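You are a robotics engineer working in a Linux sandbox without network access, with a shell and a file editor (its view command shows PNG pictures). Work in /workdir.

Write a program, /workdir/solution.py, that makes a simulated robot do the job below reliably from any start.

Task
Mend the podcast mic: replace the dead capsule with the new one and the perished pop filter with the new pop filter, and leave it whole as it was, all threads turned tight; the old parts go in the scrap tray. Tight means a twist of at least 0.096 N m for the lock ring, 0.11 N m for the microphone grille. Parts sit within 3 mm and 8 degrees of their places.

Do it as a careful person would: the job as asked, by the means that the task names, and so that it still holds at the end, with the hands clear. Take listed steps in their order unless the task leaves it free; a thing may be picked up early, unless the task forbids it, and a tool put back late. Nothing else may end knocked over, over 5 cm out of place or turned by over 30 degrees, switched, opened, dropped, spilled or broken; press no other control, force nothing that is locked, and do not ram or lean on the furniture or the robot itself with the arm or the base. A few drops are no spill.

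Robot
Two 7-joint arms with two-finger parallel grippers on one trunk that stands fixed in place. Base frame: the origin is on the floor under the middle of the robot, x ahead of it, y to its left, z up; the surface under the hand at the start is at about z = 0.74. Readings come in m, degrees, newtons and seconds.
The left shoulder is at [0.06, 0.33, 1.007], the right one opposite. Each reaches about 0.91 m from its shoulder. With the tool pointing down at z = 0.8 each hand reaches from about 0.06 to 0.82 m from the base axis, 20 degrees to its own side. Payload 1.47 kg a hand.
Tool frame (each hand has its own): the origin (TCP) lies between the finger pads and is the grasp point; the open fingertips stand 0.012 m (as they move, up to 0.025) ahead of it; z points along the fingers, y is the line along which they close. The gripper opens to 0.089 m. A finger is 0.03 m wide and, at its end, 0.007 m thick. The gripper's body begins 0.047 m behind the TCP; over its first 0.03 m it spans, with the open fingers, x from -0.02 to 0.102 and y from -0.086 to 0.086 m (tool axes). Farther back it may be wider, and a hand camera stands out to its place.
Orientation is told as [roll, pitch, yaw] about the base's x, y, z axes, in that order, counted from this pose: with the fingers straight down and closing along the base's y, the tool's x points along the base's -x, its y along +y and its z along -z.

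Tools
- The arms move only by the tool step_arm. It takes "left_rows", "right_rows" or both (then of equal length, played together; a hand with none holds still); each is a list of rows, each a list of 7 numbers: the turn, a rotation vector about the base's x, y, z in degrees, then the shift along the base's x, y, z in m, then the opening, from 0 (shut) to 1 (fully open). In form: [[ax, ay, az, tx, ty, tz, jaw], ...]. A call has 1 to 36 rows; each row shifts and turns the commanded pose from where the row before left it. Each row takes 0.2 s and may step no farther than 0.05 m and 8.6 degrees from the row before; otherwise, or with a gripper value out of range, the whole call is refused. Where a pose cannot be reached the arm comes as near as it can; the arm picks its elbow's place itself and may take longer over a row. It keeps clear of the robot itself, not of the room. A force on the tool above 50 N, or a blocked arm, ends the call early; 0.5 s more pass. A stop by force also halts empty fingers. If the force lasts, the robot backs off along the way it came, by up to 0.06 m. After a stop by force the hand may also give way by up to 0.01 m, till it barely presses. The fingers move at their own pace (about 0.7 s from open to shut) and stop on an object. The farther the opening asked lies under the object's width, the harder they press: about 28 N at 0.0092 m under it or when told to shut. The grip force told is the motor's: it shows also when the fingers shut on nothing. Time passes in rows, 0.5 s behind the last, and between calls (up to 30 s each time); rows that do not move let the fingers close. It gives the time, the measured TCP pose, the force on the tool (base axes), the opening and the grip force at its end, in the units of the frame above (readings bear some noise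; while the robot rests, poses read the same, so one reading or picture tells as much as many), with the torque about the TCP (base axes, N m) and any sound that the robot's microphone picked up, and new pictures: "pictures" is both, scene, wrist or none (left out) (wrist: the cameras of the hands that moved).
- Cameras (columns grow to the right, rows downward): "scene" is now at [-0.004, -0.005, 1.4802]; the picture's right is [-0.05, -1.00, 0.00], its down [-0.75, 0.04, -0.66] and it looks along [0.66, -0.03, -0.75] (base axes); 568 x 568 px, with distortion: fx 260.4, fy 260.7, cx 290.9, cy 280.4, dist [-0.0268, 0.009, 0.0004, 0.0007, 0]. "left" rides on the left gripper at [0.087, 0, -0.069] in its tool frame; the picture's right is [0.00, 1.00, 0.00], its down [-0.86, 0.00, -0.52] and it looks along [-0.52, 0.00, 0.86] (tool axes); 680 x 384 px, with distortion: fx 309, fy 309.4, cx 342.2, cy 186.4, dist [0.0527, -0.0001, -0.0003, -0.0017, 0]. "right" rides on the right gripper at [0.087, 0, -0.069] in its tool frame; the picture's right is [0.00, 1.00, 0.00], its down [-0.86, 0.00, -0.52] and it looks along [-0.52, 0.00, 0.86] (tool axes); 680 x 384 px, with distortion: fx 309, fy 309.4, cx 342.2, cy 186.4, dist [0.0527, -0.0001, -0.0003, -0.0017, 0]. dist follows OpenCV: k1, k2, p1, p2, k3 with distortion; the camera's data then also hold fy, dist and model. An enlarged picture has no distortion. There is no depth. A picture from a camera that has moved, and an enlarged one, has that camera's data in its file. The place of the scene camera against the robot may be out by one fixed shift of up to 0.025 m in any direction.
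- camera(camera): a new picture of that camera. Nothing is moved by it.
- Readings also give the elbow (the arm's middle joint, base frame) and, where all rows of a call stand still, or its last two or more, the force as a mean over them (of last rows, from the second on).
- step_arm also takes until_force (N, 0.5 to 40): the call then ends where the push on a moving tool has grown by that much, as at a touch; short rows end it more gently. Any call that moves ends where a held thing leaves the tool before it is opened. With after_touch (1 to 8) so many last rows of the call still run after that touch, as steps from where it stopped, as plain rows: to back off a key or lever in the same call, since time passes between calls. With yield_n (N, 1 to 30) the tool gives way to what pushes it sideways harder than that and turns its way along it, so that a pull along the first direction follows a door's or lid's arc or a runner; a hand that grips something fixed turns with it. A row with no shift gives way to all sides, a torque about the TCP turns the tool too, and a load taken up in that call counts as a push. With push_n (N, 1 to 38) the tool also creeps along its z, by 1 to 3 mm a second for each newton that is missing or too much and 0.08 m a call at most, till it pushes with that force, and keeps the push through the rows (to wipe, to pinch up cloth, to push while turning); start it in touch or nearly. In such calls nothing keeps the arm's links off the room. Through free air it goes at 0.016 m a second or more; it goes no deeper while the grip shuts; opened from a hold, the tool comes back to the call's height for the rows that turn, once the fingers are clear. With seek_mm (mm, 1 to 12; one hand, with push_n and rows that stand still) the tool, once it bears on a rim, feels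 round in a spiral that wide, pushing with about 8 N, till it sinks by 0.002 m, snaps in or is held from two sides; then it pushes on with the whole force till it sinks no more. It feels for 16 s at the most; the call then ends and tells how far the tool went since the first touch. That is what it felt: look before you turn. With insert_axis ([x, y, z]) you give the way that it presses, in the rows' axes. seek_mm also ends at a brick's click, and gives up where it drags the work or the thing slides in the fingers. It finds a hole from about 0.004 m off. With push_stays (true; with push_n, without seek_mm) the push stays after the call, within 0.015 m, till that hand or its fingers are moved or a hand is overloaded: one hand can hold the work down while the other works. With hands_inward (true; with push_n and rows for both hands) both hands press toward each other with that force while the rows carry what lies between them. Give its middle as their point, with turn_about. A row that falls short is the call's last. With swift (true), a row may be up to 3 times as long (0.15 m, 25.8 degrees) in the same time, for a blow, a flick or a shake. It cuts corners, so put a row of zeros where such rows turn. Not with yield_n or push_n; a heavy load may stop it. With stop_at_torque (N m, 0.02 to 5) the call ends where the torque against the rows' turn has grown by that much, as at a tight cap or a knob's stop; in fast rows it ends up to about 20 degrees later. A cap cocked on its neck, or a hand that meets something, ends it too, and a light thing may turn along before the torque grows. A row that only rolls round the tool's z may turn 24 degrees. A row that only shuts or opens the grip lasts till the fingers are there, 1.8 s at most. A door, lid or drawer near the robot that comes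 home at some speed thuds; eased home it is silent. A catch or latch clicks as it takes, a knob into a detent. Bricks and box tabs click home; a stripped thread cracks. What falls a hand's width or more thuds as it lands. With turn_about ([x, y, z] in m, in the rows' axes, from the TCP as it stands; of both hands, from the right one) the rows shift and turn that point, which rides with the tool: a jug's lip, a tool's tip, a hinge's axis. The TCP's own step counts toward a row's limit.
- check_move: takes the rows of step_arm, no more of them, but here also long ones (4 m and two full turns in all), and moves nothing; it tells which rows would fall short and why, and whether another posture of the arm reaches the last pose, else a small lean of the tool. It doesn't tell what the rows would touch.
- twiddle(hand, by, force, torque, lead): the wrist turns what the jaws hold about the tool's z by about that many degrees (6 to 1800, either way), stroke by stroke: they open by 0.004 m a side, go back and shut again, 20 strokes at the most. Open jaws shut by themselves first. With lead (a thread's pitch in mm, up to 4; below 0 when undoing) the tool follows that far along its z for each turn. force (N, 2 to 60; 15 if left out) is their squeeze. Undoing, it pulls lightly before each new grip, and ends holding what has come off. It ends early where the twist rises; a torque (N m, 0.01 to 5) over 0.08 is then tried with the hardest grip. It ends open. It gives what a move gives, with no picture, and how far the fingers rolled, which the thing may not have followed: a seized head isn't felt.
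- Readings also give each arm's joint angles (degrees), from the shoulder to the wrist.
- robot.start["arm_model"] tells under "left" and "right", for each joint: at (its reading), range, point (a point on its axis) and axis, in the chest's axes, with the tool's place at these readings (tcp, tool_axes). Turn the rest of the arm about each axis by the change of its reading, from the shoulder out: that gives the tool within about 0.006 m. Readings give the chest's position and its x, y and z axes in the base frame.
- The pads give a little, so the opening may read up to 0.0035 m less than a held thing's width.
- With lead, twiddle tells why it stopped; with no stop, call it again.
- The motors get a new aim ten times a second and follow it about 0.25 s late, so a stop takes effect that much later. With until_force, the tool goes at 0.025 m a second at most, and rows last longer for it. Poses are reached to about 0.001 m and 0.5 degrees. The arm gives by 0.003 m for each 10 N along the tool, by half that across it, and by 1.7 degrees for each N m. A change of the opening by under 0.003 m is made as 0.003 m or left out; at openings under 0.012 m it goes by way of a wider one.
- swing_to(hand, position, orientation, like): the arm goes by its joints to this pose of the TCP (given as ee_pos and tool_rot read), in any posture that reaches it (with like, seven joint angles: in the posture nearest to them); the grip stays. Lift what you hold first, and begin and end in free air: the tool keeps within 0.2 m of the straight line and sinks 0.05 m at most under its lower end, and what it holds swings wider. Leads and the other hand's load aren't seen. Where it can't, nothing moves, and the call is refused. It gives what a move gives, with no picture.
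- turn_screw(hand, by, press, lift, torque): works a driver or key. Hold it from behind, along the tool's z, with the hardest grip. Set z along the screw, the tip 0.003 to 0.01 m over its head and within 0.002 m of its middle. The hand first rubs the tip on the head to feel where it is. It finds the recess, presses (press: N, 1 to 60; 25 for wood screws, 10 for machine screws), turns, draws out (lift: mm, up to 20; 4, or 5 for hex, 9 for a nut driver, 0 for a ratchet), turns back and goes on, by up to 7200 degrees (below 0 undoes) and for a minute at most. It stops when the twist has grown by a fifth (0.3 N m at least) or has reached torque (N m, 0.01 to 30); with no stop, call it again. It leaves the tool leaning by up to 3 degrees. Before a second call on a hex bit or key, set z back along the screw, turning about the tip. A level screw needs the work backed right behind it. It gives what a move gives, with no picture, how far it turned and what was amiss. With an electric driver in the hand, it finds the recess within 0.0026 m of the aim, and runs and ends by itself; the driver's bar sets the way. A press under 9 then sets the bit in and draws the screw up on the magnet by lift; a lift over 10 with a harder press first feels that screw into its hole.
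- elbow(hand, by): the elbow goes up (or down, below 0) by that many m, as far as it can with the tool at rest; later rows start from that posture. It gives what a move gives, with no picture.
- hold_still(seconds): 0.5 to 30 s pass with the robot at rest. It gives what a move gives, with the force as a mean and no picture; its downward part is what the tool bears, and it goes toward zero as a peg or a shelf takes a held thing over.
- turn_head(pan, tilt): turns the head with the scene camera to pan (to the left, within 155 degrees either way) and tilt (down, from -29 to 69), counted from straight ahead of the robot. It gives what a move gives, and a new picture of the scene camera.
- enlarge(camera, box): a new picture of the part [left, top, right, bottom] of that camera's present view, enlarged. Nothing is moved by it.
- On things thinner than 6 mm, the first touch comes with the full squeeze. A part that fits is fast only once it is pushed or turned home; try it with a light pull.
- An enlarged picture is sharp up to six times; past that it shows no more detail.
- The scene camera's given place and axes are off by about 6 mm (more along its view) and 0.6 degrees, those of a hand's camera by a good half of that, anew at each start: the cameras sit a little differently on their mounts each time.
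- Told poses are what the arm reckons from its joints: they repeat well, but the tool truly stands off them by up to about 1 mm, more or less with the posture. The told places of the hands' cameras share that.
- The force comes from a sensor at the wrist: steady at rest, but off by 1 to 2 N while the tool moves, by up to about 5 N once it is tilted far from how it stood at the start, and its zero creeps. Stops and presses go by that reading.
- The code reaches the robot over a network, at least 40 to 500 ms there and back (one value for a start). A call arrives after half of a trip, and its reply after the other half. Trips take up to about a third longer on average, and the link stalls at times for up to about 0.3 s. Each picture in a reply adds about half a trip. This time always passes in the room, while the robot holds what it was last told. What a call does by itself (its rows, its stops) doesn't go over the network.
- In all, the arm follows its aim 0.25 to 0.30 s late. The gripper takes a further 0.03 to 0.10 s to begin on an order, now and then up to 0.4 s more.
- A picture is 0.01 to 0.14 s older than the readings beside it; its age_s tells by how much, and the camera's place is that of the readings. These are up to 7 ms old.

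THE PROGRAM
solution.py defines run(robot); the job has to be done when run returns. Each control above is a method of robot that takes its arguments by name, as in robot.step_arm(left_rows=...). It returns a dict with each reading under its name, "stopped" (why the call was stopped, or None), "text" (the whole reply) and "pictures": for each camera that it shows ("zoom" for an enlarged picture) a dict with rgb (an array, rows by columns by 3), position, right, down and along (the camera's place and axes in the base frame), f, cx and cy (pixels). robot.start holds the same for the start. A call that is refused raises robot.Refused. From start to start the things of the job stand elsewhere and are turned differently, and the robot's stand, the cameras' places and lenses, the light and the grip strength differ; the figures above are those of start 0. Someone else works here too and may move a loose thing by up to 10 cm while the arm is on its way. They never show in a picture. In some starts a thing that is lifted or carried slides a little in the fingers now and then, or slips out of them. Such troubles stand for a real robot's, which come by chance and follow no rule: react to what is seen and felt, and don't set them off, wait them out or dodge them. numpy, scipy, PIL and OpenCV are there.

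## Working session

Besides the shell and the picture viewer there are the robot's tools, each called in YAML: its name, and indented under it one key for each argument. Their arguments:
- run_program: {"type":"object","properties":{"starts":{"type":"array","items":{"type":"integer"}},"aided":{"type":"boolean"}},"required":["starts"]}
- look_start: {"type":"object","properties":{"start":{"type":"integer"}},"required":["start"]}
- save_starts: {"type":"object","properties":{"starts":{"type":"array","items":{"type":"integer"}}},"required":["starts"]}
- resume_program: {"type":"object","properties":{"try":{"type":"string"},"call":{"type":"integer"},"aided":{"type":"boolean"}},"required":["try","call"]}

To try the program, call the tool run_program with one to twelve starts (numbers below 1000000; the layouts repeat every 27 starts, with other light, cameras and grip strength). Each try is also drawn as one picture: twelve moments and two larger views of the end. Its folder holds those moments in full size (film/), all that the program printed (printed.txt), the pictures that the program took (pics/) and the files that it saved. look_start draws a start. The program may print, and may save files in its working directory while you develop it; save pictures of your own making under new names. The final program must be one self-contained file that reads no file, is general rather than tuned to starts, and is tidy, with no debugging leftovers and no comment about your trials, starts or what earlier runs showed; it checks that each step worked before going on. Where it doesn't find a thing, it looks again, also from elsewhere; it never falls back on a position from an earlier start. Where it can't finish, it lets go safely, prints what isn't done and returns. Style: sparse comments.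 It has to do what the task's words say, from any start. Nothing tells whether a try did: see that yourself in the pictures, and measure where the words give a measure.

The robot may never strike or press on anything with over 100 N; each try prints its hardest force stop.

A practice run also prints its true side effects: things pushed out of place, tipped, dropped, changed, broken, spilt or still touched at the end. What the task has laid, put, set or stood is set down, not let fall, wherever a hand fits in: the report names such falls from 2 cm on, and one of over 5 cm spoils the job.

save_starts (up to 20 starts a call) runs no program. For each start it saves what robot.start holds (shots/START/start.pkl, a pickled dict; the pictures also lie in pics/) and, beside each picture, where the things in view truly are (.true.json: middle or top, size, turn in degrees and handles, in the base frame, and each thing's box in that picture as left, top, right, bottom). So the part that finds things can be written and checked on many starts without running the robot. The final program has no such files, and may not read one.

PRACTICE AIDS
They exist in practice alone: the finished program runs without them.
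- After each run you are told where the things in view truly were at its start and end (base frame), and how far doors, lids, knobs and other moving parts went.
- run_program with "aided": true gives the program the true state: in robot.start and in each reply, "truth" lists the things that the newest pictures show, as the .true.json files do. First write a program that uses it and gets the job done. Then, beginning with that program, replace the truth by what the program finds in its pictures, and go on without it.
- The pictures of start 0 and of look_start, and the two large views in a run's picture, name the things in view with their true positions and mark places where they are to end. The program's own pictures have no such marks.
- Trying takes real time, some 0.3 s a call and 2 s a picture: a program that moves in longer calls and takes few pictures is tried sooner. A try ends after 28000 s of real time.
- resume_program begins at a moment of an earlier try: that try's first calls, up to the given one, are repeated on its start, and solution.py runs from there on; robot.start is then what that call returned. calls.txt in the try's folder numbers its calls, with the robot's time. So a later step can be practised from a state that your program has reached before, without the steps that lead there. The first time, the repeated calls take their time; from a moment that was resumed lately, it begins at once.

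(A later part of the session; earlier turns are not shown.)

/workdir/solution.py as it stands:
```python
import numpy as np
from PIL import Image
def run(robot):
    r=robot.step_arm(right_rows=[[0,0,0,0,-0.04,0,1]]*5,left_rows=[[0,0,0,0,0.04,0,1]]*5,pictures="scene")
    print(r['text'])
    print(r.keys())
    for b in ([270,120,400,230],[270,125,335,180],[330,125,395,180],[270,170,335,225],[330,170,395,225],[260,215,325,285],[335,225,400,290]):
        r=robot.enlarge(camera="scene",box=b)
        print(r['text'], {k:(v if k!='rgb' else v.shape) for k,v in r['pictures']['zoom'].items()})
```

```bash
cd /workdir; ls -R runs/002_start2; cat runs/002_start2/printed.txt | head -40; python3 -c "
from PIL import Image
import glob
fs=sorted(glob.glob('runs/002_start2/pics/*zoom*.png'))
W=Image.new('RGB',(568*3,568*2))
for i,j in enumerate([1,2,5,3,4,6]): W.paste(Image.open(fs[j]),(568*(i%3),568*(i//3)))
W.save('pics/a.png')
"
```

```text
runs/002_start2:
calls.txt
film
film.png
pics
printed.txt
solution.py

runs/002_start2/film:
00_0s.png
01_0s.png
02_0s.png
03_2s.png
04_2s.png
05_2s.png
06_2s.png
07_2s.png
08_2s.png
09_3s.png
10_3s.png
11_3s.png

runs/002_start2/pics:
000_left.json
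000_left.png
000_right.json
000_right.png
000_scene.json
000_scene.png
001_scene.json
001_scene.png
002_zoom.json
002_zoom.png
003_zoom.json
003_zoom.png
004_zoom.json
004_zoom.png
005_zoom.json
005_zoom.png
006_zoom.json
006_zoom.png
007_zoom.json
007_zoom.png
008_zoom.json
008_zoom.png
t: 1.8
left_ee_pos: [0.4061, 0.4223, 1.0602]
left_tool_rot: [-0.1, 0.0, 0.0]
left_ft_force: [0.1, 0.1, 0.0]
left_moment: [-0.01, 0.01, 0.0]
left_finger_gap: 0.0887
left_gripper_force: 0.1
left_joint angles: [67.8, -54.6, -51.9, 121.1, -40.2, 97.5, -155.0]
left_elbow: [0.0152, 0.549, 1.203]
right_ee_pos: [0.3714, -0.3245, 1.0742]
right_tool_rot: [0.3, -0.1, -0.1]
right_ft_force: [0.0, -0.1, 0.4]
right_moment: [0.01, 0.01, -0.01]
right_finger_gap: 0.0887
right_gripper_force: 0.1
right_joint angles: [46.2, -40.4, -31.1, 128.2, -19.4, 87.9, -157.6]
right_elbow: [-0.0281, -0.4612, 1.259]
left joints allow a turn about the tool's z of: [50.0, -360.0]
right joints allow a turn about the tool's z of: [360.0, -80.0]
chest position: [-0.0, 0.0001, 1.007]
chest axes: [[1.0, 0.0, 0.0], [0.0, 1.0, 0.0], [0.0, 0.0, 1.0]]
head pan, tilt: [9.7, 50.2]
dict_keys(['stopped', 'text', 't', 'left_ee_pos', 'left_tool_rot', 'left_ft_force', 'left_moment', 'left_finger_gap', 'left_gripper_force', 'left_joint angles', 'left_elbow', 'right_ee_pos', 'right_tool_rot', 'right_ft_force', 'right_moment', 'right_finger_gap', 'right_gripper_force', 'right_joint angles', 'right_elbow', "left joints allow a turn about the tool's z of", "right joints allow a turn about the tool's z of", 'chest position', 'chest axes', 'head pan, tilt', 'truth', 'pictures'])
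4.33 times; it has an f, cx and cy of its own {'position': array([-0.0068,  0.0163,  1.4782]), 'right': array([ 0.1687, -0.9857,  0.    ]), 'down': array([-0.7569, -0.1296, -0.6405]), 'along': array([ 0.6313,  0.1081, -0.768 ]), 'f': 1329.0, 'cx': 91.2, 'cy': 743.6, 'age_s': 0.042, 'rgb': (568, 568, 3)}
8.68 times; it has an f, cx and cy of its own {'position': array([-0.0068,  0.0163,  1.4782]), 'right': array([ 0.1687, -0.9857,  0.    ]), 'down': array([-0.7569, -0.1296, -0.6405]), 'along': array([ 0.6313,  0.1081, -0.768 ]), 'f': 2663.1, 'cx': 182.9, 'cy': 1399.5, 'age_s': 0.035, 'rgb': (568, 568, 3)}
8.64 times; it has an f, cx and cy of its own {'position': array([-0.0068,  0.0163,  1.4782]), 'right': array([ 0.1687, -0.9857,  0.    ]), 'down': array([-0.7569, -0.1296, -0.6405]), 'along': array([ 0.6313,  0.1081, -0.768 ]), 'f': 2649.5, 'cx': -338.9, 'cy': 1395.2, 'age_s': 0.041, 'rgb': (568, 568, 3)}
8.71 times; it has an f, cx and cy of its own {'position': array([-0.0068,  0.0163,  1.4782]), 'right': array([ 0.1687, -0.9857,  0.    ]), 'down': array([-0.7569, -0.1296, -0.6405]), 'along': array([ 0.6313,  0.1081, -0.768 ]), 'f': 2670.0, 'cx': 182.7, 'cy': 1007.2, 'age_s': 0.023, 'rgb': (568, 568, 3)}
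8.67 times; it has an f, cx and cy of its own {'position': array([-0.0068,  0.0163,  1.4782]), 'right': array([ 0.1687, -0.9857,  0.    ]), 'down': array([-0.7569, -0.1296, -0.6405]), 'along': array([ 0.6313,  0.1081, -0.768 ]), 'f': 2659.7, 'cx': -339.5, 'cy': 1005.1, 'age_s': 0.039, 'rgb': (568, 568, 3)}
8.11 times; it has an f, cx and cy of its own {'position': array([-0.0068,  0.0163,  1.4782]), 'right': array([ 0.1687, -0.9857,  0.    ]), 'down': array([-0.7569, -0.1296, -0.6405]), 'along': array([ 0.6313,  0.1081, -0.768 ]), 'f': 2487.5, 'cx': 271.0, 'cy': 530.4, 'age_s': 0.045, 'rgb': (568, 568, 3)}
8.68 times; it has an f, cx and cy of its own {'position': array([-0.0068,  0.0163,  1.4782]), 'right': array([ 0.1687, -0.9857,  0.    ]), 'down': array([-0.7569, -0.1296, -0.6405]), 'along': array([ 0.6313,  0.1081, -0.768 ]), 'f': 2663.1, 'cx': -382.9, 'cy': 483.7, 'age_s': 0.038, 'rgb': (568, 568, 3)}
```

View /workdir/pics/a.png

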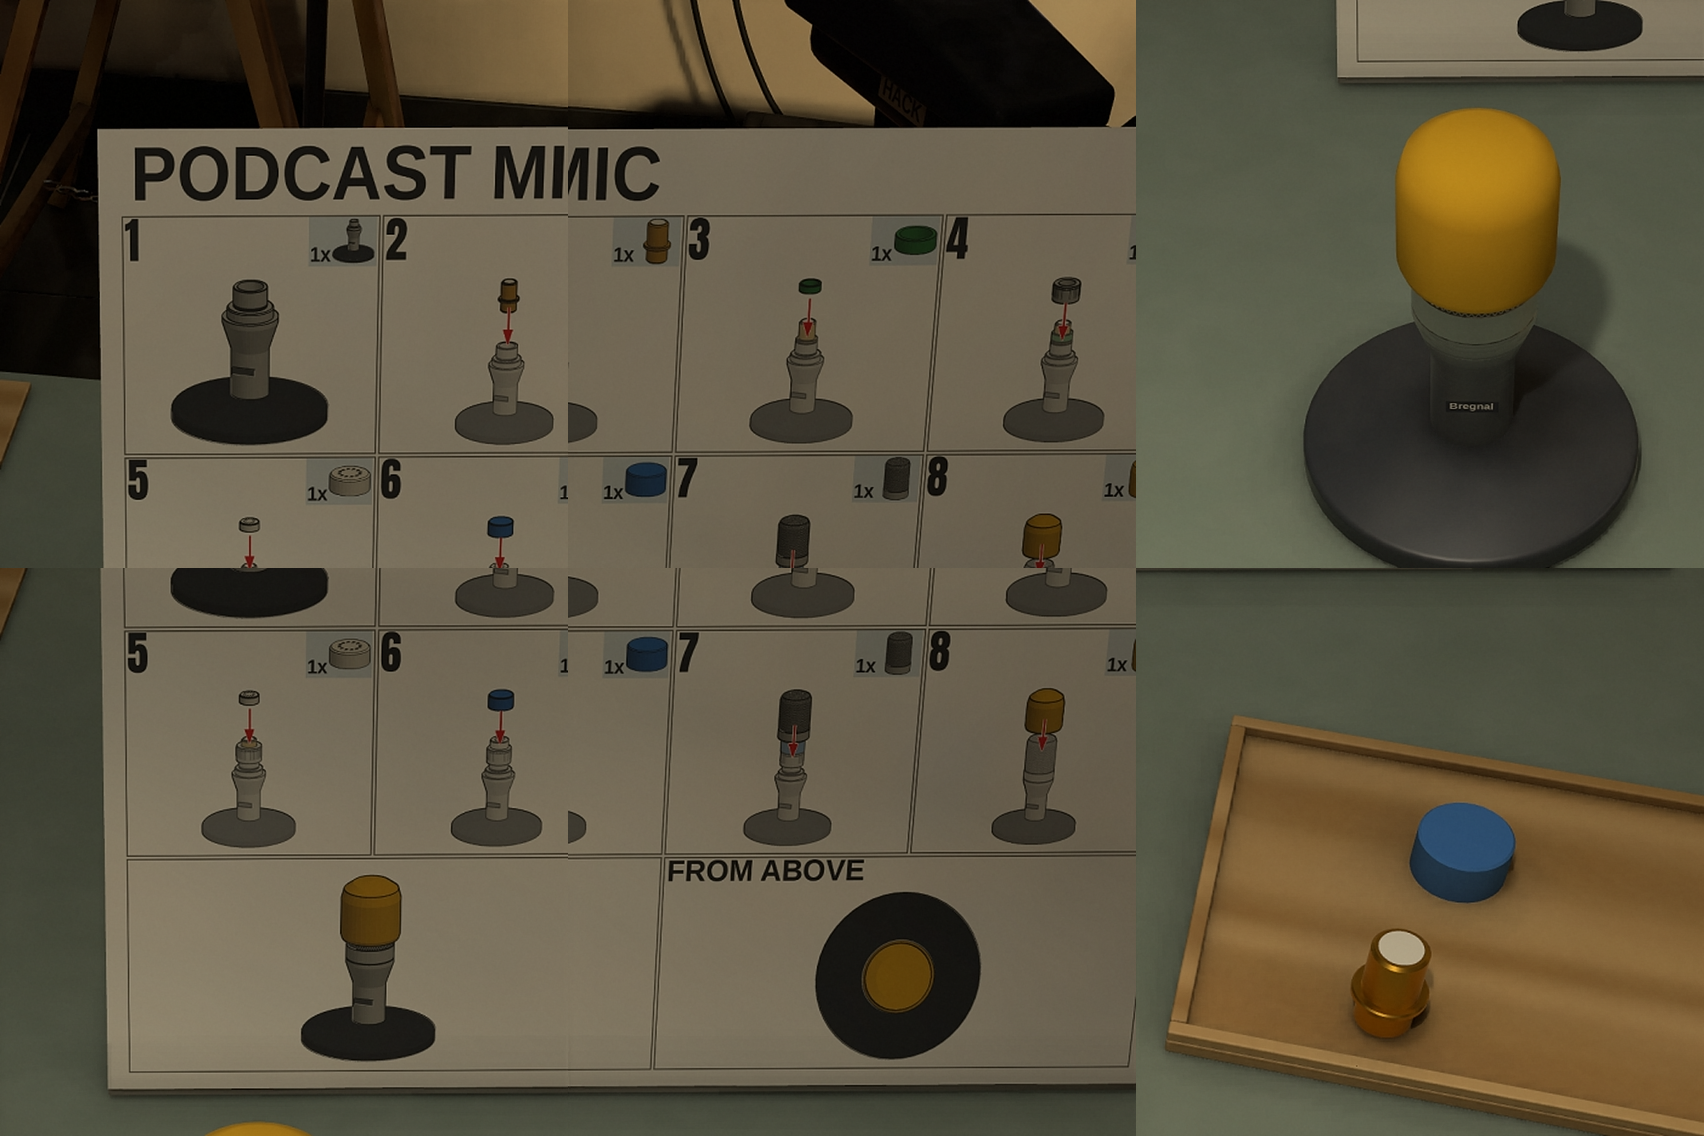

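```bash
mkdir -p /workdir/dev; cd /workdir; cat > dev/lib.py <<'EOF'
import numpy as np, json
from scipy.spatial.transform import Rotation as Rot
R0=np.diag([-1.,1,-1])
def rot(rpy): return Rot.from_euler('xyz',rpy,degrees=True).as_matrix()@R0
def tip(gap):
    s=(gap/2-0.009)/0.055
    return 0.012+0.055*np.sqrt(1-s*s)-0.042
class B:
    def __init__(s,robot):
        s.r=robot; s.last=robot.start
        s.jaw={h:(1.0 if s.last[h+'_finger_gap']>0.087 else (max(0,s.last[h+'_finger_gap']-0.01)/0.089 if s.last[h+'_gripper_force']>5 else s.last[h+'_finger_gap']/0.089)) for h in('left','right')}
        s.truth={}
        s.up(robot.start)
    def up(s,r):
        if 'left_ee_pos' in r: s.last=r
        t=r.get('truth')
        if t:
            if isinstance(t,dict): t=t.get('things',t)
            for x in t: s.truth[x['name']]=x
        return r
    def pos(s,h): return np.array(s.last[h+'_ee_pos'])
    def R(s,h): return rot(s.last[h+'_tool_rot'])
    def show(s,h,tag='',r=None):
        r=r or s.last
        extra=[l for l in r['text'].split('\n') if not l.startswith(('left','right','t:','chest','head'))]
        print(f"{tag:10s} t={r['t']} {h[0]} p={r[h+'_ee_pos']} r={r[h+'_tool_rot']} F={r[h+'_ft_force']} M={r[h+'_moment']} gap={r[h+'_finger_gap']} gf={r[h+'_gripper_force']} stop={r['stopped']}",*extra)
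    def step(s,h,rows,**k):
        r=s.up(s.r.step_arm(**{h+'_rows':[list(map(float,x)) for x in rows]},**k)); s.jaw[h]=rows[-1][6]; return r
    def go(s,h,p=None,rpy=None,jaw=None,v=0.03,w=8,tag='go',dyaw=None,**k):
        p0=s.pos(h); p=p0 if p is None else np.array(p,float)
        rv=np.zeros(3) if rpy is None else Rot.from_matrix(rot(rpy)@s.R(h).T).as_rotvec(degrees=True)
        if dyaw is not None: rv=np.array([0,0,dyaw],float)
        j=s.jaw[h] if jaw is None else jaw
        n=max(1,int(np.ceil(max(np.linalg.norm(p-p0)/v,np.linalg.norm(rv)/w))))
        rows=[[*(rv/n),*((p-p0)/n),j]]*n
        while rows:
            r=s.step(h,rows[:36],**k); rows=rows[36:]
            if r['stopped']: break
        s.show(h,tag); return r
    def by(s,h,d,**k): return s.go(h,s.pos(h)+d,**k)
    def grip(s,h,gap,**k):
        r=s.step(h,[[0,0,0,0,0,0,min(1,max(0,gap/0.089))]]+[[0,0,0,0,0,0,min(1,max(0,gap/0.089))]]*2,**k); s.show(h,'grip'); return r
    def cam(s,c): return s.up(s.r.camera(camera=c))
    def zoom(s,c,p,half):
        r=s.cam(c); P=r['pictures'][c]; d=np.array(p)-P['position']; z=d@P['along']
        u=P['cx']+P['f']*(d@P['right'])/z; v=P['cy']+P['f']*(d@P['down'])/z; k=half*P['f']/z
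        H,W=P['rgb'].shape[:2]
        return s.up(s.r.enlarge(camera=c,box=[int(max(0,u-k)),int(max(0,v-k)),int(min(W,u+k)),int(min(H,v+k))]))
    def pt(s):
        for n,t in s.truth.items(): print('   ',n,t.get('centre'),t.get('size'),t.get('yaw'),t.get('tilt'),t.get('foot_top_z'),{k:v for k,v in t.items() if k not in('name','centre','size','yaw','tilt','foot_top_z','box')})
EOF
cat > dev/mk.sh <<'EOF'
#!/bin/bash
cat /workdir/dev/lib.py - > /workdir/solution.py
EOF
chmod +x dev/mk.sh
cat > dev/sheet.py <<'EOF'
import sys,glob
from PIL import Image,ImageDraw
run=sorted(glob.glob('/workdir/runs/%s*'%sys.argv[1]))[-1]
pat=sys.argv[2] if len(sys.argv)>2 else ''
cols=int(sys.argv[3]) if len(sys.argv)>3 else 3
fs=[]
for p in pat.split(','): fs+=sorted(glob.glob(run+'/pics/*%s*.png'%p))
w=int(sys.argv[4]) if len(sys.argv)>4 else 520
ims=[Image.open(f).convert('RGB') for f in fs]
ims=[i.resize((w,int(i.height*w/i.width))) for i in ims]
h=max(i.height for i in ims)
W=Image.new('RGB',(w*min(cols,len(ims)),h*((len(ims)+cols-1)//cols)))
for k,(i,f) in enumerate(zip(ims,fs)):
    ImageDraw.Draw(i).text((4,4),f.split('/')[-1],fill=(255,255,0))
    W.paste(i,(w*(k%cols),h*(k//cols)))
W.save('/workdir/pics/a.png'); print(len(fs),W.size)
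EOF
dev/mk.sh <<'EOF'
def run(robot):
    b=B(robot); h='right'
    m=np.array(b.truth['podcast mic']['centre']); 
    b.go(h,[m[0],m[1],0.96],[0,0,0],pictures='wrist')
    b.go(h,[m[0],m[1],0.885])
    b.cam(h)
    for g in (0.06,0.056,0.053,0.050,0.047,0.044): b.grip(h,g)
    for i in range(10): b.by(h,[0,0,0.003],tag='lift')
    b.by(h,[0,0,0.04])
    b.zoom('scene',[m[0],m[1],0.87],0.11)
    b.pt()
EOF
```

```text
(no output)
```

run_program:
  starts: [4]
  aided: true

```text
start 4: the program ran to its end; ended at 29 s after 22 calls; force stops 0; side effects: mc shield is still touched; picture: runs/003_start4/film.png
truly, at the start (base frame, m): podcast mic middle [0.617, 0.027, 0.795], turned -50.0 degrees; new capsule middle [0.57, -0.252, 0.765], turned -18.0 degrees; new pop filter middle [0.658, -0.184, 0.755], turned 150.0 degrees; foam windshield middle [0.617, 0.027, 0.875], turned -50.0 degrees; microphone grille middle [0.617, 0.027, 0.86], turned -50.0 degrees; scrap top [0.613, 0.298, 0.744], turned -123.0 degrees; scrap tray middle [0.613, 0.298, 0.752], turned -123.0 degrees; spares board middle [0.597, -0.279, 0.745], turned -91.0 degrees
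truly, at the end (base frame, m): podcast mic middle [0.614, 0.024, 0.795], turned -46.0 degrees; new capsule middle [0.57, -0.252, 0.765], turned -18.0 degrees; new pop filter middle [0.658, -0.184, 0.755], turned 150.0 degrees; foam windshield middle [0.616, 0.028, 0.943], turned -50.0 degrees; microphone grille middle [0.614, 0.024, 0.86], turned -43.0 degrees; scrap top [0.613, 0.298, 0.744], turned -123.0 degrees; microphone leaflet middle [0.887, 0.017, 0.873], turned -100.0 degrees; scrap tray middle [0.613, 0.298, 0.752], turned -123.0 degrees; spares board middle [0.597, -0.279, 0.745], turned -91.0 degrees
0, -0.1] F=[0.1, -0.2, 0.0] M=[-0.01, -0.03, -0.02] gap=0.0536 gf=16.1 stop=None
grip       t=16.3 r p=[0.6172, 0.0271, 0.8845] r=[0.0, 0.0, -0.3] F=[0.8, 0.1, 0.0] M=[0.01, -0.07, -0.1] gap=0.0536 gf=27.9 stop=None
lift       t=17.5 r p=[0.6177, 0.027, 0.8849] r=[0.0, 0.0, -0.2] F=[1.2, 0.5, -3.2] M=[0.04, -0.06, -0.19] gap=0.0536 gf=26.9 stop=None
lift       t=18.5 r p=[0.6179, 0.027, 0.8871] r=[0.0, 0.0, -0.2] F=[0.2, 0.0, -2.9] M=[0.01, -0.04, -0.03] gap=0.0536 gf=26.7 stop=None
lift       t=19.5 r p=[0.6173, 0.0272, 0.8904] r=[0.0, 0.0, -0.2] F=[0.6, 0.5, -6.2] M=[-0.04, 0.0, -0.03] gap=0.0531 gf=26.4 stop=None
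lift       t=20.6 r p=[0.6178, 0.0271, 0.8933] r=[0.0, 0.0, -0.3] F=[-0.1, 0.4, -8.1] M=[0.06, -0.08, -0.18] gap=0.0531 gf=27.0 stop=None
lift       t=21.6 r p=[0.6171, 0.0271, 0.8967] r=[0.0, -0.1, -0.1] F=[-0.2, -0.4, -2.9] M=[0.04, -0.02, -0.01] gap=0.0531 gf=25.9 stop=None
lift       t=22.6 r p=[0.6175, 0.0272, 0.8997] r=[0.0, 0.0, -0.3] F=[-0.3, -0.5, -2.4] M=[0.04, -0.02, -0.02] gap=0.0531 gf=26.4 stop=None
lift       t=23.6 r p=[0.6175, 0.0272, 0.9027] r=[0.0, 0.0, -0.3] F=[0.7, 0.7, -9.0] M=[0.1, -0.06, -0.1] gap=0.0531 gf=25.9 stop=None
lift       t=24.7 r p=[0.6177, 0.0271, 0.9055] r=[0.0, 0.0, -0.3] F=[0.0, 0.1, -7.4] M=[0.09, 0.01, -0.13] gap=0.0531 gf=26.3 stop=None
lift       t=25.7 r p=[0.6173, 0.0272, 0.9088] r=[0.0, 0.0, -0.3] F=[0.5, 0.3, -7.5] M=[0.1, -0.07, -0.13] gap=0.0531 gf=26.6 stop=None
lift       t=26.7 r p=[0.6175, 0.027, 0.9117] r=[0.0, 0.0, -0.3] F=[0.4, -0.1, -7.4] M=[0.09, -0.01, -0.12] gap=0.0527 gf=25.7 stop=None
go         t=28.0 r p=[0.6184, 0.0276, 0.9592] r=[0.3, -0.2, -0.1] F=[0.3, -1.0, -1.1] M=[0.1, 0.09, -0.03] gap=0.0504 gf=21.2 stop=None
    podcast mic [0.614, 0.024, 0.795] [0.132, 0.132, 0.11] -46.0 0 [0.74, 0.85] {}
    new capsule [0.57, -0.252, 0.765] [0.028, 0.028, 0.038] -18.0 0 [0.746, 0.784] {}
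    new pop filter [0.658, -0.184, 0.755] [0.036, 0.036, 0.018] 150.0 0 [0.746, 0.764] {}
    foam windshield [0.617, 0.028, 0.944] [0.058, 0.056, 0.057] -50.0 0 [0.915, 0.972] {}
    microphone grille [0.614, 0.024, 0.86] [0.047, 0.047, 0.067] -43.0 0 [0.826, 0.893] {}
    scrap None [0.144, 0.114] -123.0 None None {'top': [0.613, 0.298, 0.744]}
    scrap tray [0.613, 0.298, 0.752] [0.15, 0.12, 0.025] -123.0 0 [0.74, 0.765] {}
    spares board [0.597, -0.279, 0.745] [0.32, 0.17, 0.011] -91.0 0 [0.74, 0.751] {}
    microphone leaflet [0.887, 0.017, 0.873] [0.42, 0.193, 0.265] -100.0 0 [0.74, 1.005] {}
```

```bash
cd /workdir; head -12 runs/003*/printed.txt; cat runs/003*/calls.txt | cut -c1-150 | head -12; python3 dev/sheet.py 003 001_,002_,004_ 2 680
```

```text
go         t=3.7 r p=[0.6165, 0.027, 0.9611] r=[0.0, 0.1, -0.1] F=[-0.1, 0.1, 0.0] M=[-0.02, -0.01, 0.0] gap=0.0888 gf=0.0 stop=None
go         t=5.3 r p=[0.617, 0.0278, 0.8858] r=[0.0, 0.0, -0.1] F=[0.0, -0.2, 0.3] M=[0.03, 0.0, 0.0] gap=0.0888 gf=0.0 stop=None
grip       t=8.4 r p=[0.6174, 0.0277, 0.8838] r=[0.0, 0.1, -0.1] F=[-0.1, 0.0, 0.0] M=[0.0, -0.01, 0.0] gap=0.0601 gf=0.1 stop=None
grip       t=9.8 r p=[0.6175, 0.0278, 0.884] r=[0.0, 0.0, -0.1] F=[0.0, 0.0, 0.0] M=[-0.01, 0.0, 0.0] gap=0.0561 gf=1.0 stop=None
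grip       t=11.4 r p=[0.6175, 0.0272, 0.8843] r=[0.0, 0.0, -0.1] F=[-0.4, -2.1, 1.1] M=[0.0, -0.02, 0.0] gap=0.0536 gf=3.5 stop=None
grip       t=13.1 r p=[0.6175, 0.0271, 0.8844] r=[0.0, 0.0, -0.1] F=[-0.1, -0.8, 0.2] M=[0.02, -0.05, 0.01] gap=0.0536 gf=9.9 stop=None
grip       t=14.9 r p=[0.6177, 0.027, 0.8844] r=[0.0, 0.0, -0.1] F=[0.1, -0.2, 0.0] M=[-0.01, -0.03, -0.02] gap=0.0536 gf=16.1 stop=None
grip       t=16.3 r p=[0.6172, 0.0271, 0.8845] r=[0.0, 0.0, -0.3] F=[0.8, 0.1, 0.0] M=[0.01, -0.07, -0.1] gap=0.0536 gf=27.9 stop=None
lift       t=17.5 r p=[0.6177, 0.027, 0.8849] r=[0.0, 0.0, -0.2] F=[1.2, 0.5, -3.2] M=[0.04, -0.06, -0.19] gap=0.0536 gf=26.9 stop=None
lift       t=18.5 r p=[0.6179, 0.027, 0.8871] r=[0.0, 0.0, -0.2] F=[0.2, 0.0, -2.9] M=[0.01, -0.04, -0.03] gap=0.0536 gf=26.7 stop=None
lift       t=19.5 r p=[0.6173, 0.0272, 0.8904] r=[0.0, 0.0, -0.2] F=[0.6, 0.5, -6.2] M=[-0.04, 0.0, -0.03] gap=0.0531 gf=26.4 stop=None
lift       t=20.6 r p=[0.6178, 0.0271, 0.8933] r=[0.0, 0.0, -0.3] F=[-0.1, 0.4, -8.1] M=[0.06, -0.08, -0.18] gap=0.0531 gf=27.0 stop=None
1 3.7 s step_arm
2 5.3 s step_arm
3 5.6 s camera
4 8.4 s step_arm
5 9.8 s step_arm
6 11.4 s step_arm
7 13.1 s step_arm
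8 14.9 s step_arm
9 16.3 s step_arm
10 17.5 s step_arm
11 18.5 s step_arm
12 19.5 s step_arm
2 (1360, 384)
```

View /workdir/pics/a.png

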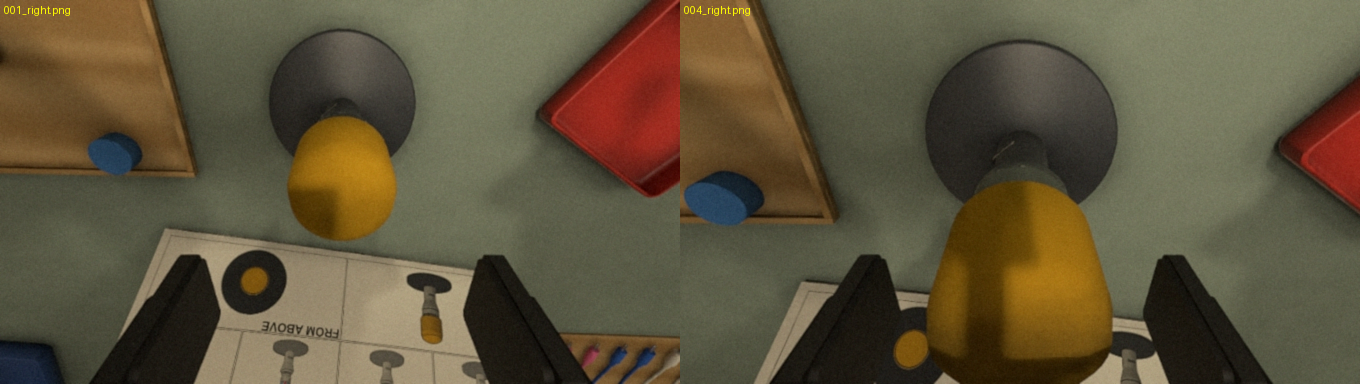

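```bash
cd /workdir; ls runs/003*/pics runs/003*/film; python3 dev/sheet.py 003 zoom 2 568
```

```text
runs/003_start4/film:
00_0s.png
01_5s.png
02_5s.png
03_11s.png
04_17s.png
05_17s.png
06_23s.png
07_23s.png
08_28s.png
09_28s.png
10_28s.png
11_29s.png

runs/003_start4/pics:
000_left.json
000_left.png
000_right.json
000_right.png
000_scene.json
000_scene.png
001_right.json
001_right.png
004_right.json
004_right.png
026_scene.json
026_scene.png
027_zoom.json
027_zoom.png
1 (568, 568)
```

View /workdir/runs/003_start4/film.png

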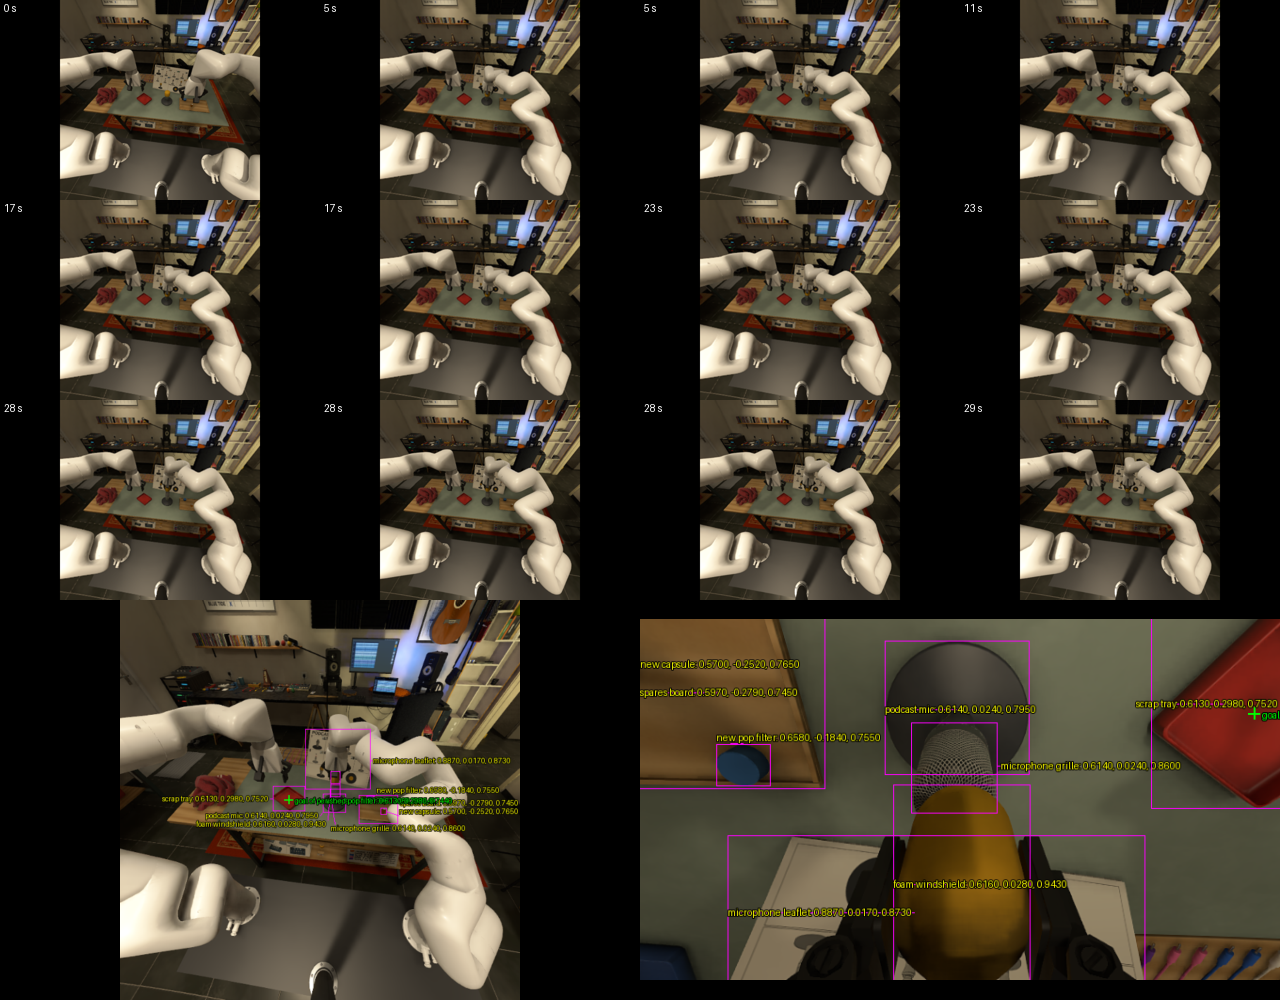

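```bash
cd /workdir; dev/mk.sh <<'EOF'
def run(robot):
    b=B(robot); h='right'
    m=np.array([0.617,0.027])
    b.go(h,[m[0],m[1],0.893])
    b.grip(h,0.051)
    for i in range(6): b.by(h,[0,0,0.006],tag='lift',v=0.003)
    b.by(h,[0,0,0.04],v=0.01)
    b.cam(h); b.pt()
    b.go(h,[0.45,-0.08,0.95])
    b.go(h,[0.45,-0.08,0.80])
    b.by(h,[0,0,-0.03],v=0.002,until_force=2)
    b.grip(h,0.089)
    b.by(h,[0,0,0.16],pictures='wrist')
    b.go(h,[m[0],m[1],0.96],pictures='wrist')
    b.pt()
    m=b.truth['podcast mic']['centre']
    b.go(h,[m[0],m[1],0.875],jaw=0.7)
    b.grip(h,0.036)
    for i in range(12): b.go(h,dyaw=5,tag='turn')
    b.cam(h); b.pt()
EOF
```

```text
(no output)
```

resume_program:
  try: "003_start4"
  call: 1
  aided: true

```text
start 4: the program ran to its end; ended at 51 s after 31 calls; force stops 0; side effects: mc grille is still touched; picture: runs/004_start4/film.png
truly, at the start (base frame, m): podcast mic middle [0.617, 0.027, 0.795], turned -50.0 degrees; new capsule middle [0.57, -0.252, 0.765], turned -18.0 degrees; new pop filter middle [0.658, -0.184, 0.755], turned 150.0 degrees; foam windshield middle [0.617, 0.027, 0.875], turned -50.0 degrees; microphone grille middle [0.617, 0.027, 0.86], turned -50.0 degrees; scrap top [0.613, 0.298, 0.744], turned -123.0 degrees; scrap tray middle [0.613, 0.298, 0.752], turned -123.0 degrees; spares board middle [0.597, -0.279, 0.745], turned -91.0 degrees
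truly, at the end (base frame, m): podcast mic middle [0.617, 0.027, 0.795], turned -50.0 degrees; new capsule middle [0.57, -0.252, 0.765], turned -18.0 degrees; new pop filter middle [0.658, -0.184, 0.755], turned 150.0 degrees; foam windshield middle [0.451, -0.081, 0.768], turned -51.0 degrees; microphone grille middle [0.617, 0.027, 0.86], turned 10.0 degrees; scrap top [0.613, 0.298, 0.744], turned -123.0 degrees; microphone leaflet middle [0.887, 0.017, 0.873], turned -100.0 degrees; scrap tray middle [0.613, 0.298, 0.752], turned -123.0 degrees; spares board middle [0.597, -0.279, 0.745], turned -91.0 degrees
1.5, 0.6] M=[-0.02, -0.02, -0.01] gap=0.0456 gf=24.6 stop=None
turn       t=39.0 r p=[0.6163, 0.0267, 0.8752] r=[-0.1, 0.1, 4.6] F=[-3.2, -2.1, 2.2] M=[0.02, -0.01, -0.19] gap=0.0456 gf=24.3 stop=None
turn       t=40.1 r p=[0.6161, 0.0268, 0.8754] r=[-0.1, 0.1, 9.8] F=[-3.8, -1.5, 2.7] M=[0.03, 0.03, -0.17] gap=0.0456 gf=24.2 stop=None
turn       t=41.1 r p=[0.6161, 0.0267, 0.8754] r=[-0.1, 0.1, 14.8] F=[-0.3, -1.2, 2.2] M=[0.0, 0.05, -0.11] gap=0.0456 gf=24.7 stop=None
turn       t=42.1 r p=[0.6161, 0.0266, 0.8754] r=[-0.1, 0.1, 19.9] F=[-0.7, -0.5, 2.4] M=[0.02, 0.0, -0.09] gap=0.0456 gf=24.0 stop=None
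turn       t=43.1 r p=[0.6161, 0.0265, 0.8754] r=[-0.1, 0.1, 24.8] F=[0.5, -0.6, 2.2] M=[-0.03, 0.0, -0.03] gap=0.0456 gf=24.1 stop=None
turn       t=44.2 r p=[0.6161, 0.0265, 0.8754] r=[-0.2, 0.1, 29.8] F=[0.3, -1.7, 2.6] M=[0.02, -0.01, -0.01] gap=0.0456 gf=24.2 stop=None
turn       t=45.2 r p=[0.6162, 0.0264, 0.8754] r=[-0.2, 0.0, 34.7] F=[-0.9, -2.2, 2.5] M=[-0.15, -0.09, -0.02] gap=0.0456 gf=24.1 stop=None
turn       t=46.2 r p=[0.6162, 0.0263, 0.8753] r=[-0.2, -0.1, 39.8] F=[-0.7, -2.6, 2.9] M=[-0.16, -0.05, -0.03] gap=0.0456 gf=24.4 stop=None
turn       t=47.2 r p=[0.6163, 0.0263, 0.8753] r=[-0.3, -0.1, 44.9] F=[-1.0, -2.2, 2.5] M=[-0.15, -0.09, -0.03] gap=0.0456 gf=24.8 stop=None
turn       t=48.3 r p=[0.6164, 0.0264, 0.8753] r=[-0.3, 0.0, 49.8] F=[-1.2, -3.4, 2.4] M=[-0.16, -0.1, -0.01] gap=0.0456 gf=24.1 stop=None
turn       t=49.3 r p=[0.6166, 0.0266, 0.8755] r=[-0.2, 0.1, 54.9] F=[-0.8, -2.4, 1.9] M=[-0.16, -0.15, -0.03] gap=0.0451 gf=23.9 stop=None
turn       t=50.4 r p=[0.6169, 0.0267, 0.8755] r=[-0.5, 0.1, 56.9] F=[1.5, 0.6, 1.8] M=[-0.14, -0.1, 0.0] gap=0.0451 gf=23.0 stop=None
    podcast mic [0.617, 0.027, 0.795] [0.132, 0.132, 0.11] -50.0 0 [0.74, 0.85] {}
    new capsule [0.57, -0.252, 0.765] [0.028, 0.028, 0.038] -18.0 0 [0.746, 0.784] {}
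    new pop filter [0.658, -0.184, 0.755] [0.036, 0.036, 0.018] 150.0 0 [0.746, 0.764] {}
    foam windshield [0.451, -0.081, 0.768] [0.058, 0.056, 0.057] -51.0 0 [0.74, 0.797] {}
    microphone grille [0.617, 0.027, 0.86] [0.047, 0.047, 0.067] 10.0 0 [0.826, 0.893] {}
    scrap None [0.144, 0.114] -123.0 None None {'top': [0.613, 0.298, 0.744]}
    microphone leaflet [0.887, 0.017, 0.873] [0.42, 0.193, 0.265] -100.0 0 [0.74, 1.005] {}
    scrap tray [0.613, 0.298, 0.752] [0.15, 0.12, 0.025] -123.0 0 [0.74, 0.765] {}
    spares board [0.597, -0.279, 0.745] [0.32, 0.17, 0.011] -91.0 0 [0.74, 0.751] {}
```

```bash
cd /workdir; head -32 runs/004*/printed.txt | grep -v '^    '; ls runs/004*/pics | grep png;  python3 dev/sheet.py 004 _right 2 680
```

```text
go         t=6.1 r p=[0.6172, 0.0273, 0.8927] r=[0.0, 0.0, -0.1] F=[-0.1, -0.1, -0.1] M=[0.02, -0.02, 0.0] gap=0.0888 gf=0.0 stop=None
grip       t=8.0 r p=[0.6172, 0.0271, 0.8933] r=[0.0, 0.0, -0.1] F=[-0.4, -1.1, 1.2] M=[0.01, -0.06, -0.01] gap=0.0531 gf=5.0 stop=None
lift       t=9.4 r p=[0.6174, 0.0269, 0.8969] r=[0.0, 0.1, -0.1] F=[-1.3, -1.2, -2.2] M=[-0.06, 0.0, -0.02] gap=0.0536 gf=5.7 stop=None
lift       t=10.8 r p=[0.6176, 0.0268, 0.9033] r=[0.0, 0.0, -0.1] F=[-1.0, -1.0, -2.4] M=[-0.1, 0.02, -0.02] gap=0.0536 gf=6.4 stop=None
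lift       t=12.2 r p=[0.6177, 0.0268, 0.909] r=[0.0, 0.0, -0.1] F=[-0.5, -0.8, -6.1] M=[0.03, -0.07, -0.01] gap=0.0536 gf=6.7 stop=None
lift       t=13.7 r p=[0.6175, 0.0267, 0.915] r=[0.0, 0.1, -0.1] F=[-1.0, -1.0, -3.6] M=[-0.02, 0.03, -0.02] gap=0.0536 gf=6.2 stop=None
lift       t=15.1 r p=[0.6173, 0.0268, 0.921] r=[0.0, 0.1, -0.1] F=[-1.7, -1.2, -2.4] M=[-0.03, 0.06, -0.01] gap=0.0536 gf=6.6 stop=None
lift       t=16.5 r p=[0.6171, 0.0268, 0.9273] r=[0.0, 0.1, -0.1] F=[-1.2, -0.6, -3.5] M=[0.01, -0.02, -0.02] gap=0.0536 gf=6.4 stop=None
go         t=19.1 r p=[0.6175, 0.0271, 0.9681] r=[0.0, 0.1, -0.1] F=[-0.3, -0.1, -0.2] M=[0.01, -0.05, 0.0] gap=0.0517 gf=1.8 stop=None
go         t=22.6 r p=[0.4507, -0.079, 0.951] r=[0.0, 0.0, 0.0] F=[0.2, -0.1, 0.0] M=[0.02, 0.02, 0.0] gap=0.0517 gf=1.3 stop=None
go         t=24.6 r p=[0.4497, -0.0816, 0.7982] r=[-0.1, 0.1, -0.1] F=[-0.2, 0.1, -0.3] M=[-0.02, -0.04, 0.01] gap=0.0517 gf=1.8 stop=None
go         t=26.9 r p=[0.4506, -0.0813, 0.7894] r=[0.0, 0.1, -0.1] F=[-0.1, -0.1, 0.1] M=[0.02, -0.03, 0.0] gap=0.0517 gf=1.3 stop=stopped in row 7 (right hand): the force on the tool changed by as much as was asked; the commanded pose now lies on the row's line, as far along as the tool got stopped in row 7 (right hand): the force on the tool changed by as much as was asked; the commanded pose now lies on the row's line, as far along as the tool got
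grip       t=28.7 r p=[0.4498, -0.0812, 0.7898] r=[0.0, 0.1, -0.1] F=[0.0, -0.1, 0.0] M=[0.02, 0.0, 0.01] gap=0.0888 gf=0.0 stop=None
go         t=30.7 r p=[0.4492, -0.0807, 0.9501] r=[0.0, 0.0, 0.0] F=[-0.2, 0.2, -0.3] M=[-0.02, -0.04, 0.01] gap=0.0888 gf=0.1 stop=None
go         t=33.9 r p=[0.6177, 0.0268, 0.9598] r=[0.0, 0.0, -0.1] F=[-0.1, -0.1, -0.1] M=[0.01, -0.02, 0.0] gap=0.0888 gf=0.1 stop=None
001_right.png
014_right.png
020_right.png
022_right.png
040_right.png
5 (1360, 1152)
```

View /workdir/pics/a.png

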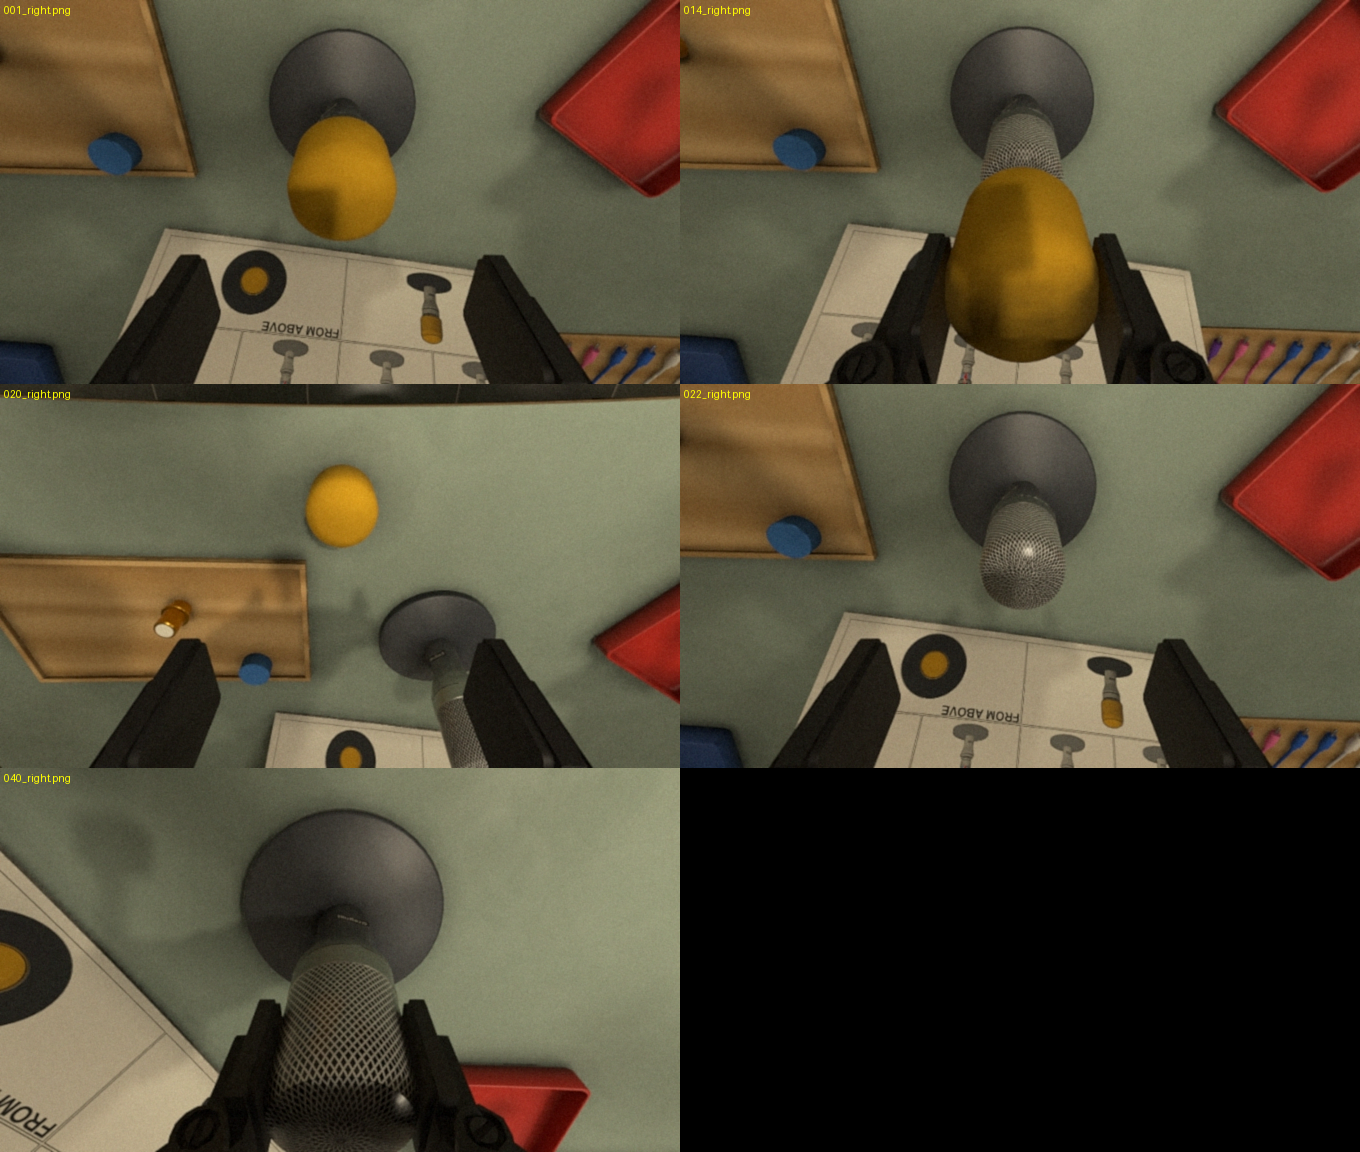

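```bash
cd /workdir; dev/mk.sh <<'EOF'
def run(robot):
    b=B(robot); h='right'
    m=np.array([0.617,0.027])
    b.grip(h,0.06)
    for k in range(5):
        b.go(h,dyaw=-180,w=22)
        b.go(h,[m[0],m[1],b.pos(h)[2]])
        print([v for k,v in b.last.items() if 'right joints' in k], b.last['right_joint angles'])
        b.grip(h,0.040)
        for i in range(2): b.go(h,dyaw=90,tag='turn',w=15)
        b.by(h,[0,0,0.002],tag='pull')
        b.by(h,[0,0,-0.002],tag='back')
        b.cam(h); print(b.truth['microphone grille'],b.truth['podcast mic'])
        b.grip(h,0.06)
EOF
```

```text
(no output)
```

resume_program:
  try: "004_start4"
  call: 30
  aided: true

```text
start 4: the program ran to its end; ended at 121 s after 46 calls; force stops 0; side effects: none; picture: runs/005_start4/film.png
truly, at the start (base frame, m): podcast mic middle [0.617, 0.027, 0.795], turned -50.0 degrees; new capsule middle [0.57, -0.252, 0.765], turned -18.0 degrees; new pop filter middle [0.658, -0.184, 0.755], turned 150.0 degrees; foam windshield middle [0.617, 0.027, 0.875], turned -50.0 degrees; microphone grille middle [0.617, 0.027, 0.86], turned -50.0 degrees; scrap top [0.613, 0.298, 0.744], turned -123.0 degrees; scrap tray middle [0.613, 0.298, 0.752], turned -123.0 degrees; spares board middle [0.597, -0.279, 0.745], turned -91.0 degrees
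truly, at the end (base frame, m): podcast mic middle [0.617, 0.027, 0.795], turned -50.0 degrees; new capsule middle [0.57, -0.252, 0.765], turned -18.0 degrees; new pop filter middle [0.658, -0.184, 0.755], turned 150.0 degrees; foam windshield middle [0.451, -0.081, 0.768], turned -51.0 degrees; microphone grille middle [0.617, 0.027, 0.862], turned -171.0 degrees; scrap top [0.613, 0.298, 0.744], turned -123.0 degrees; microphone leaflet middle [0.887, 0.017, 0.873], turned -100.0 degrees; scrap tray middle [0.613, 0.298, 0.752], turned -123.0 degrees; spares board middle [0.597, -0.279, 0.745], turned -91.0 degrees
, 0.0] M=[0.01, 0.0, -0.01] gap=0.0451 gf=16.5 stop=None
turn       t=100.2 r p=[0.617, 0.0273, 0.8752] r=[0.0, -0.1, -35.0] F=[-0.2, -0.2, 2.4] M=[-0.02, 0.01, -0.02] gap=0.0451 gf=15.8 stop=None
turn       t=102.3 r p=[0.6171, 0.0271, 0.8755] r=[0.0, -0.1, 55.3] F=[-0.1, -0.1, 2.4] M=[-0.02, 0.0, 0.0] gap=0.0451 gf=16.1 stop=None
pull       t=103.5 r p=[0.6171, 0.0271, 0.8755] r=[0.0, -0.1, 55.2] F=[0.2, 0.4, -1.8] M=[0.04, -0.04, 0.02] gap=0.0451 gf=15.7 stop=None
back       t=104.5 r p=[0.6171, 0.0271, 0.8755] r=[0.0, -0.1, 55.1] F=[-0.5, -0.4, 1.4] M=[-0.03, 0.01, 0.02] gap=0.0451 gf=16.2 stop=None
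{'name': 'microphone grille', 'centre': [0.617, 0.027, 0.862], 'size': [0.047, 0.047, 0.067], 'yaw': 9.0, 'tilt': 0, 'foot_top_z': [0.828, 0.895]} {'name': 'podcast mic', 'centre': [0.617, 0.027, 0.795], 'size': [0.132, 0.132, 0.11], 'yaw': -50.0, 'tilt': 0, 'foot_top_z': [0.74, 0.85]}
grip       t=106.6 r p=[0.6171, 0.0271, 0.8746] r=[0.0, -0.1, 55.1] F=[-0.1, 0.0, 0.1] M=[0.0, -0.01, 0.0] gap=0.0605 gf=0.0 stop=None
go         t=109.3 r p=[0.6167, 0.0261, 0.8746] r=[0.0, -0.2, -125.3] F=[0.2, -0.4, -0.5] M=[0.05, 0.03, 0.0] gap=0.0605 gf=0.1 stop=None
go         t=110.3 r p=[0.6177, 0.0276, 0.8748] r=[-0.1, -0.2, -125.2] F=[0.0, -0.3, -0.2] M=[0.04, -0.01, 0.0] gap=0.0605 gf=0.1 stop=None
[[180.0, -180.0]] [-0.9, 62.6, 66.2, 65.3, -54.9, 82.5, 1.2]
grip       t=112.5 r p=[0.6177, 0.0276, 0.8748] r=[0.0, -0.2, -125.2] F=[-0.3, -0.1, -0.5] M=[0.01, -0.03, -0.01] gap=0.0447 gf=16.3 stop=None
turn       t=114.5 r p=[0.6165, 0.0277, 0.8751] r=[-0.1, -0.2, -34.9] F=[-4.2, -2.1, 2.4] M=[0.01, 0.0, -0.01] gap=0.0447 gf=16.1 stop=None
turn       t=116.5 r p=[0.6168, 0.0268, 0.8755] r=[-0.1, 0.3, 55.3] F=[-3.3, -3.5, 2.7] M=[0.02, 0.03, -0.02] gap=0.0447 gf=16.4 stop=None
pull       t=117.5 r p=[0.6168, 0.0269, 0.8755] r=[-0.1, 0.4, 55.3] F=[-2.9, -2.7, -0.2] M=[-0.01, 0.0, -0.01] gap=0.0447 gf=16.5 stop=None
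back       t=118.6 r p=[0.6168, 0.0269, 0.8754] r=[-0.1, 0.4, 55.4] F=[-4.1, -3.6, 3.0] M=[-0.06, 0.07, 0.0] gap=0.0447 gf=16.8 stop=None
{'name': 'microphone grille', 'centre': [0.617, 0.027, 0.862], 'size': [0.047, 0.047, 0.067], 'yaw': -171.0, 'tilt': 0, 'foot_top_z': [0.829, 0.896]} {'name': 'podcast mic', 'centre': [0.617, 0.027, 0.795], 'size': [0.132, 0.132, 0.11], 'yaw': -50.0, 'tilt': 0, 'foot_top_z': [0.74, 0.85]}
grip       t=121.1 r p=[0.6168, 0.0269, 0.8755] r=[-0.1, 0.4, 55.5] F=[-0.1, -0.3, -0.1] M=[0.03, -0.02, 0.0] gap=0.0605 gf=0.1 stop=None
```

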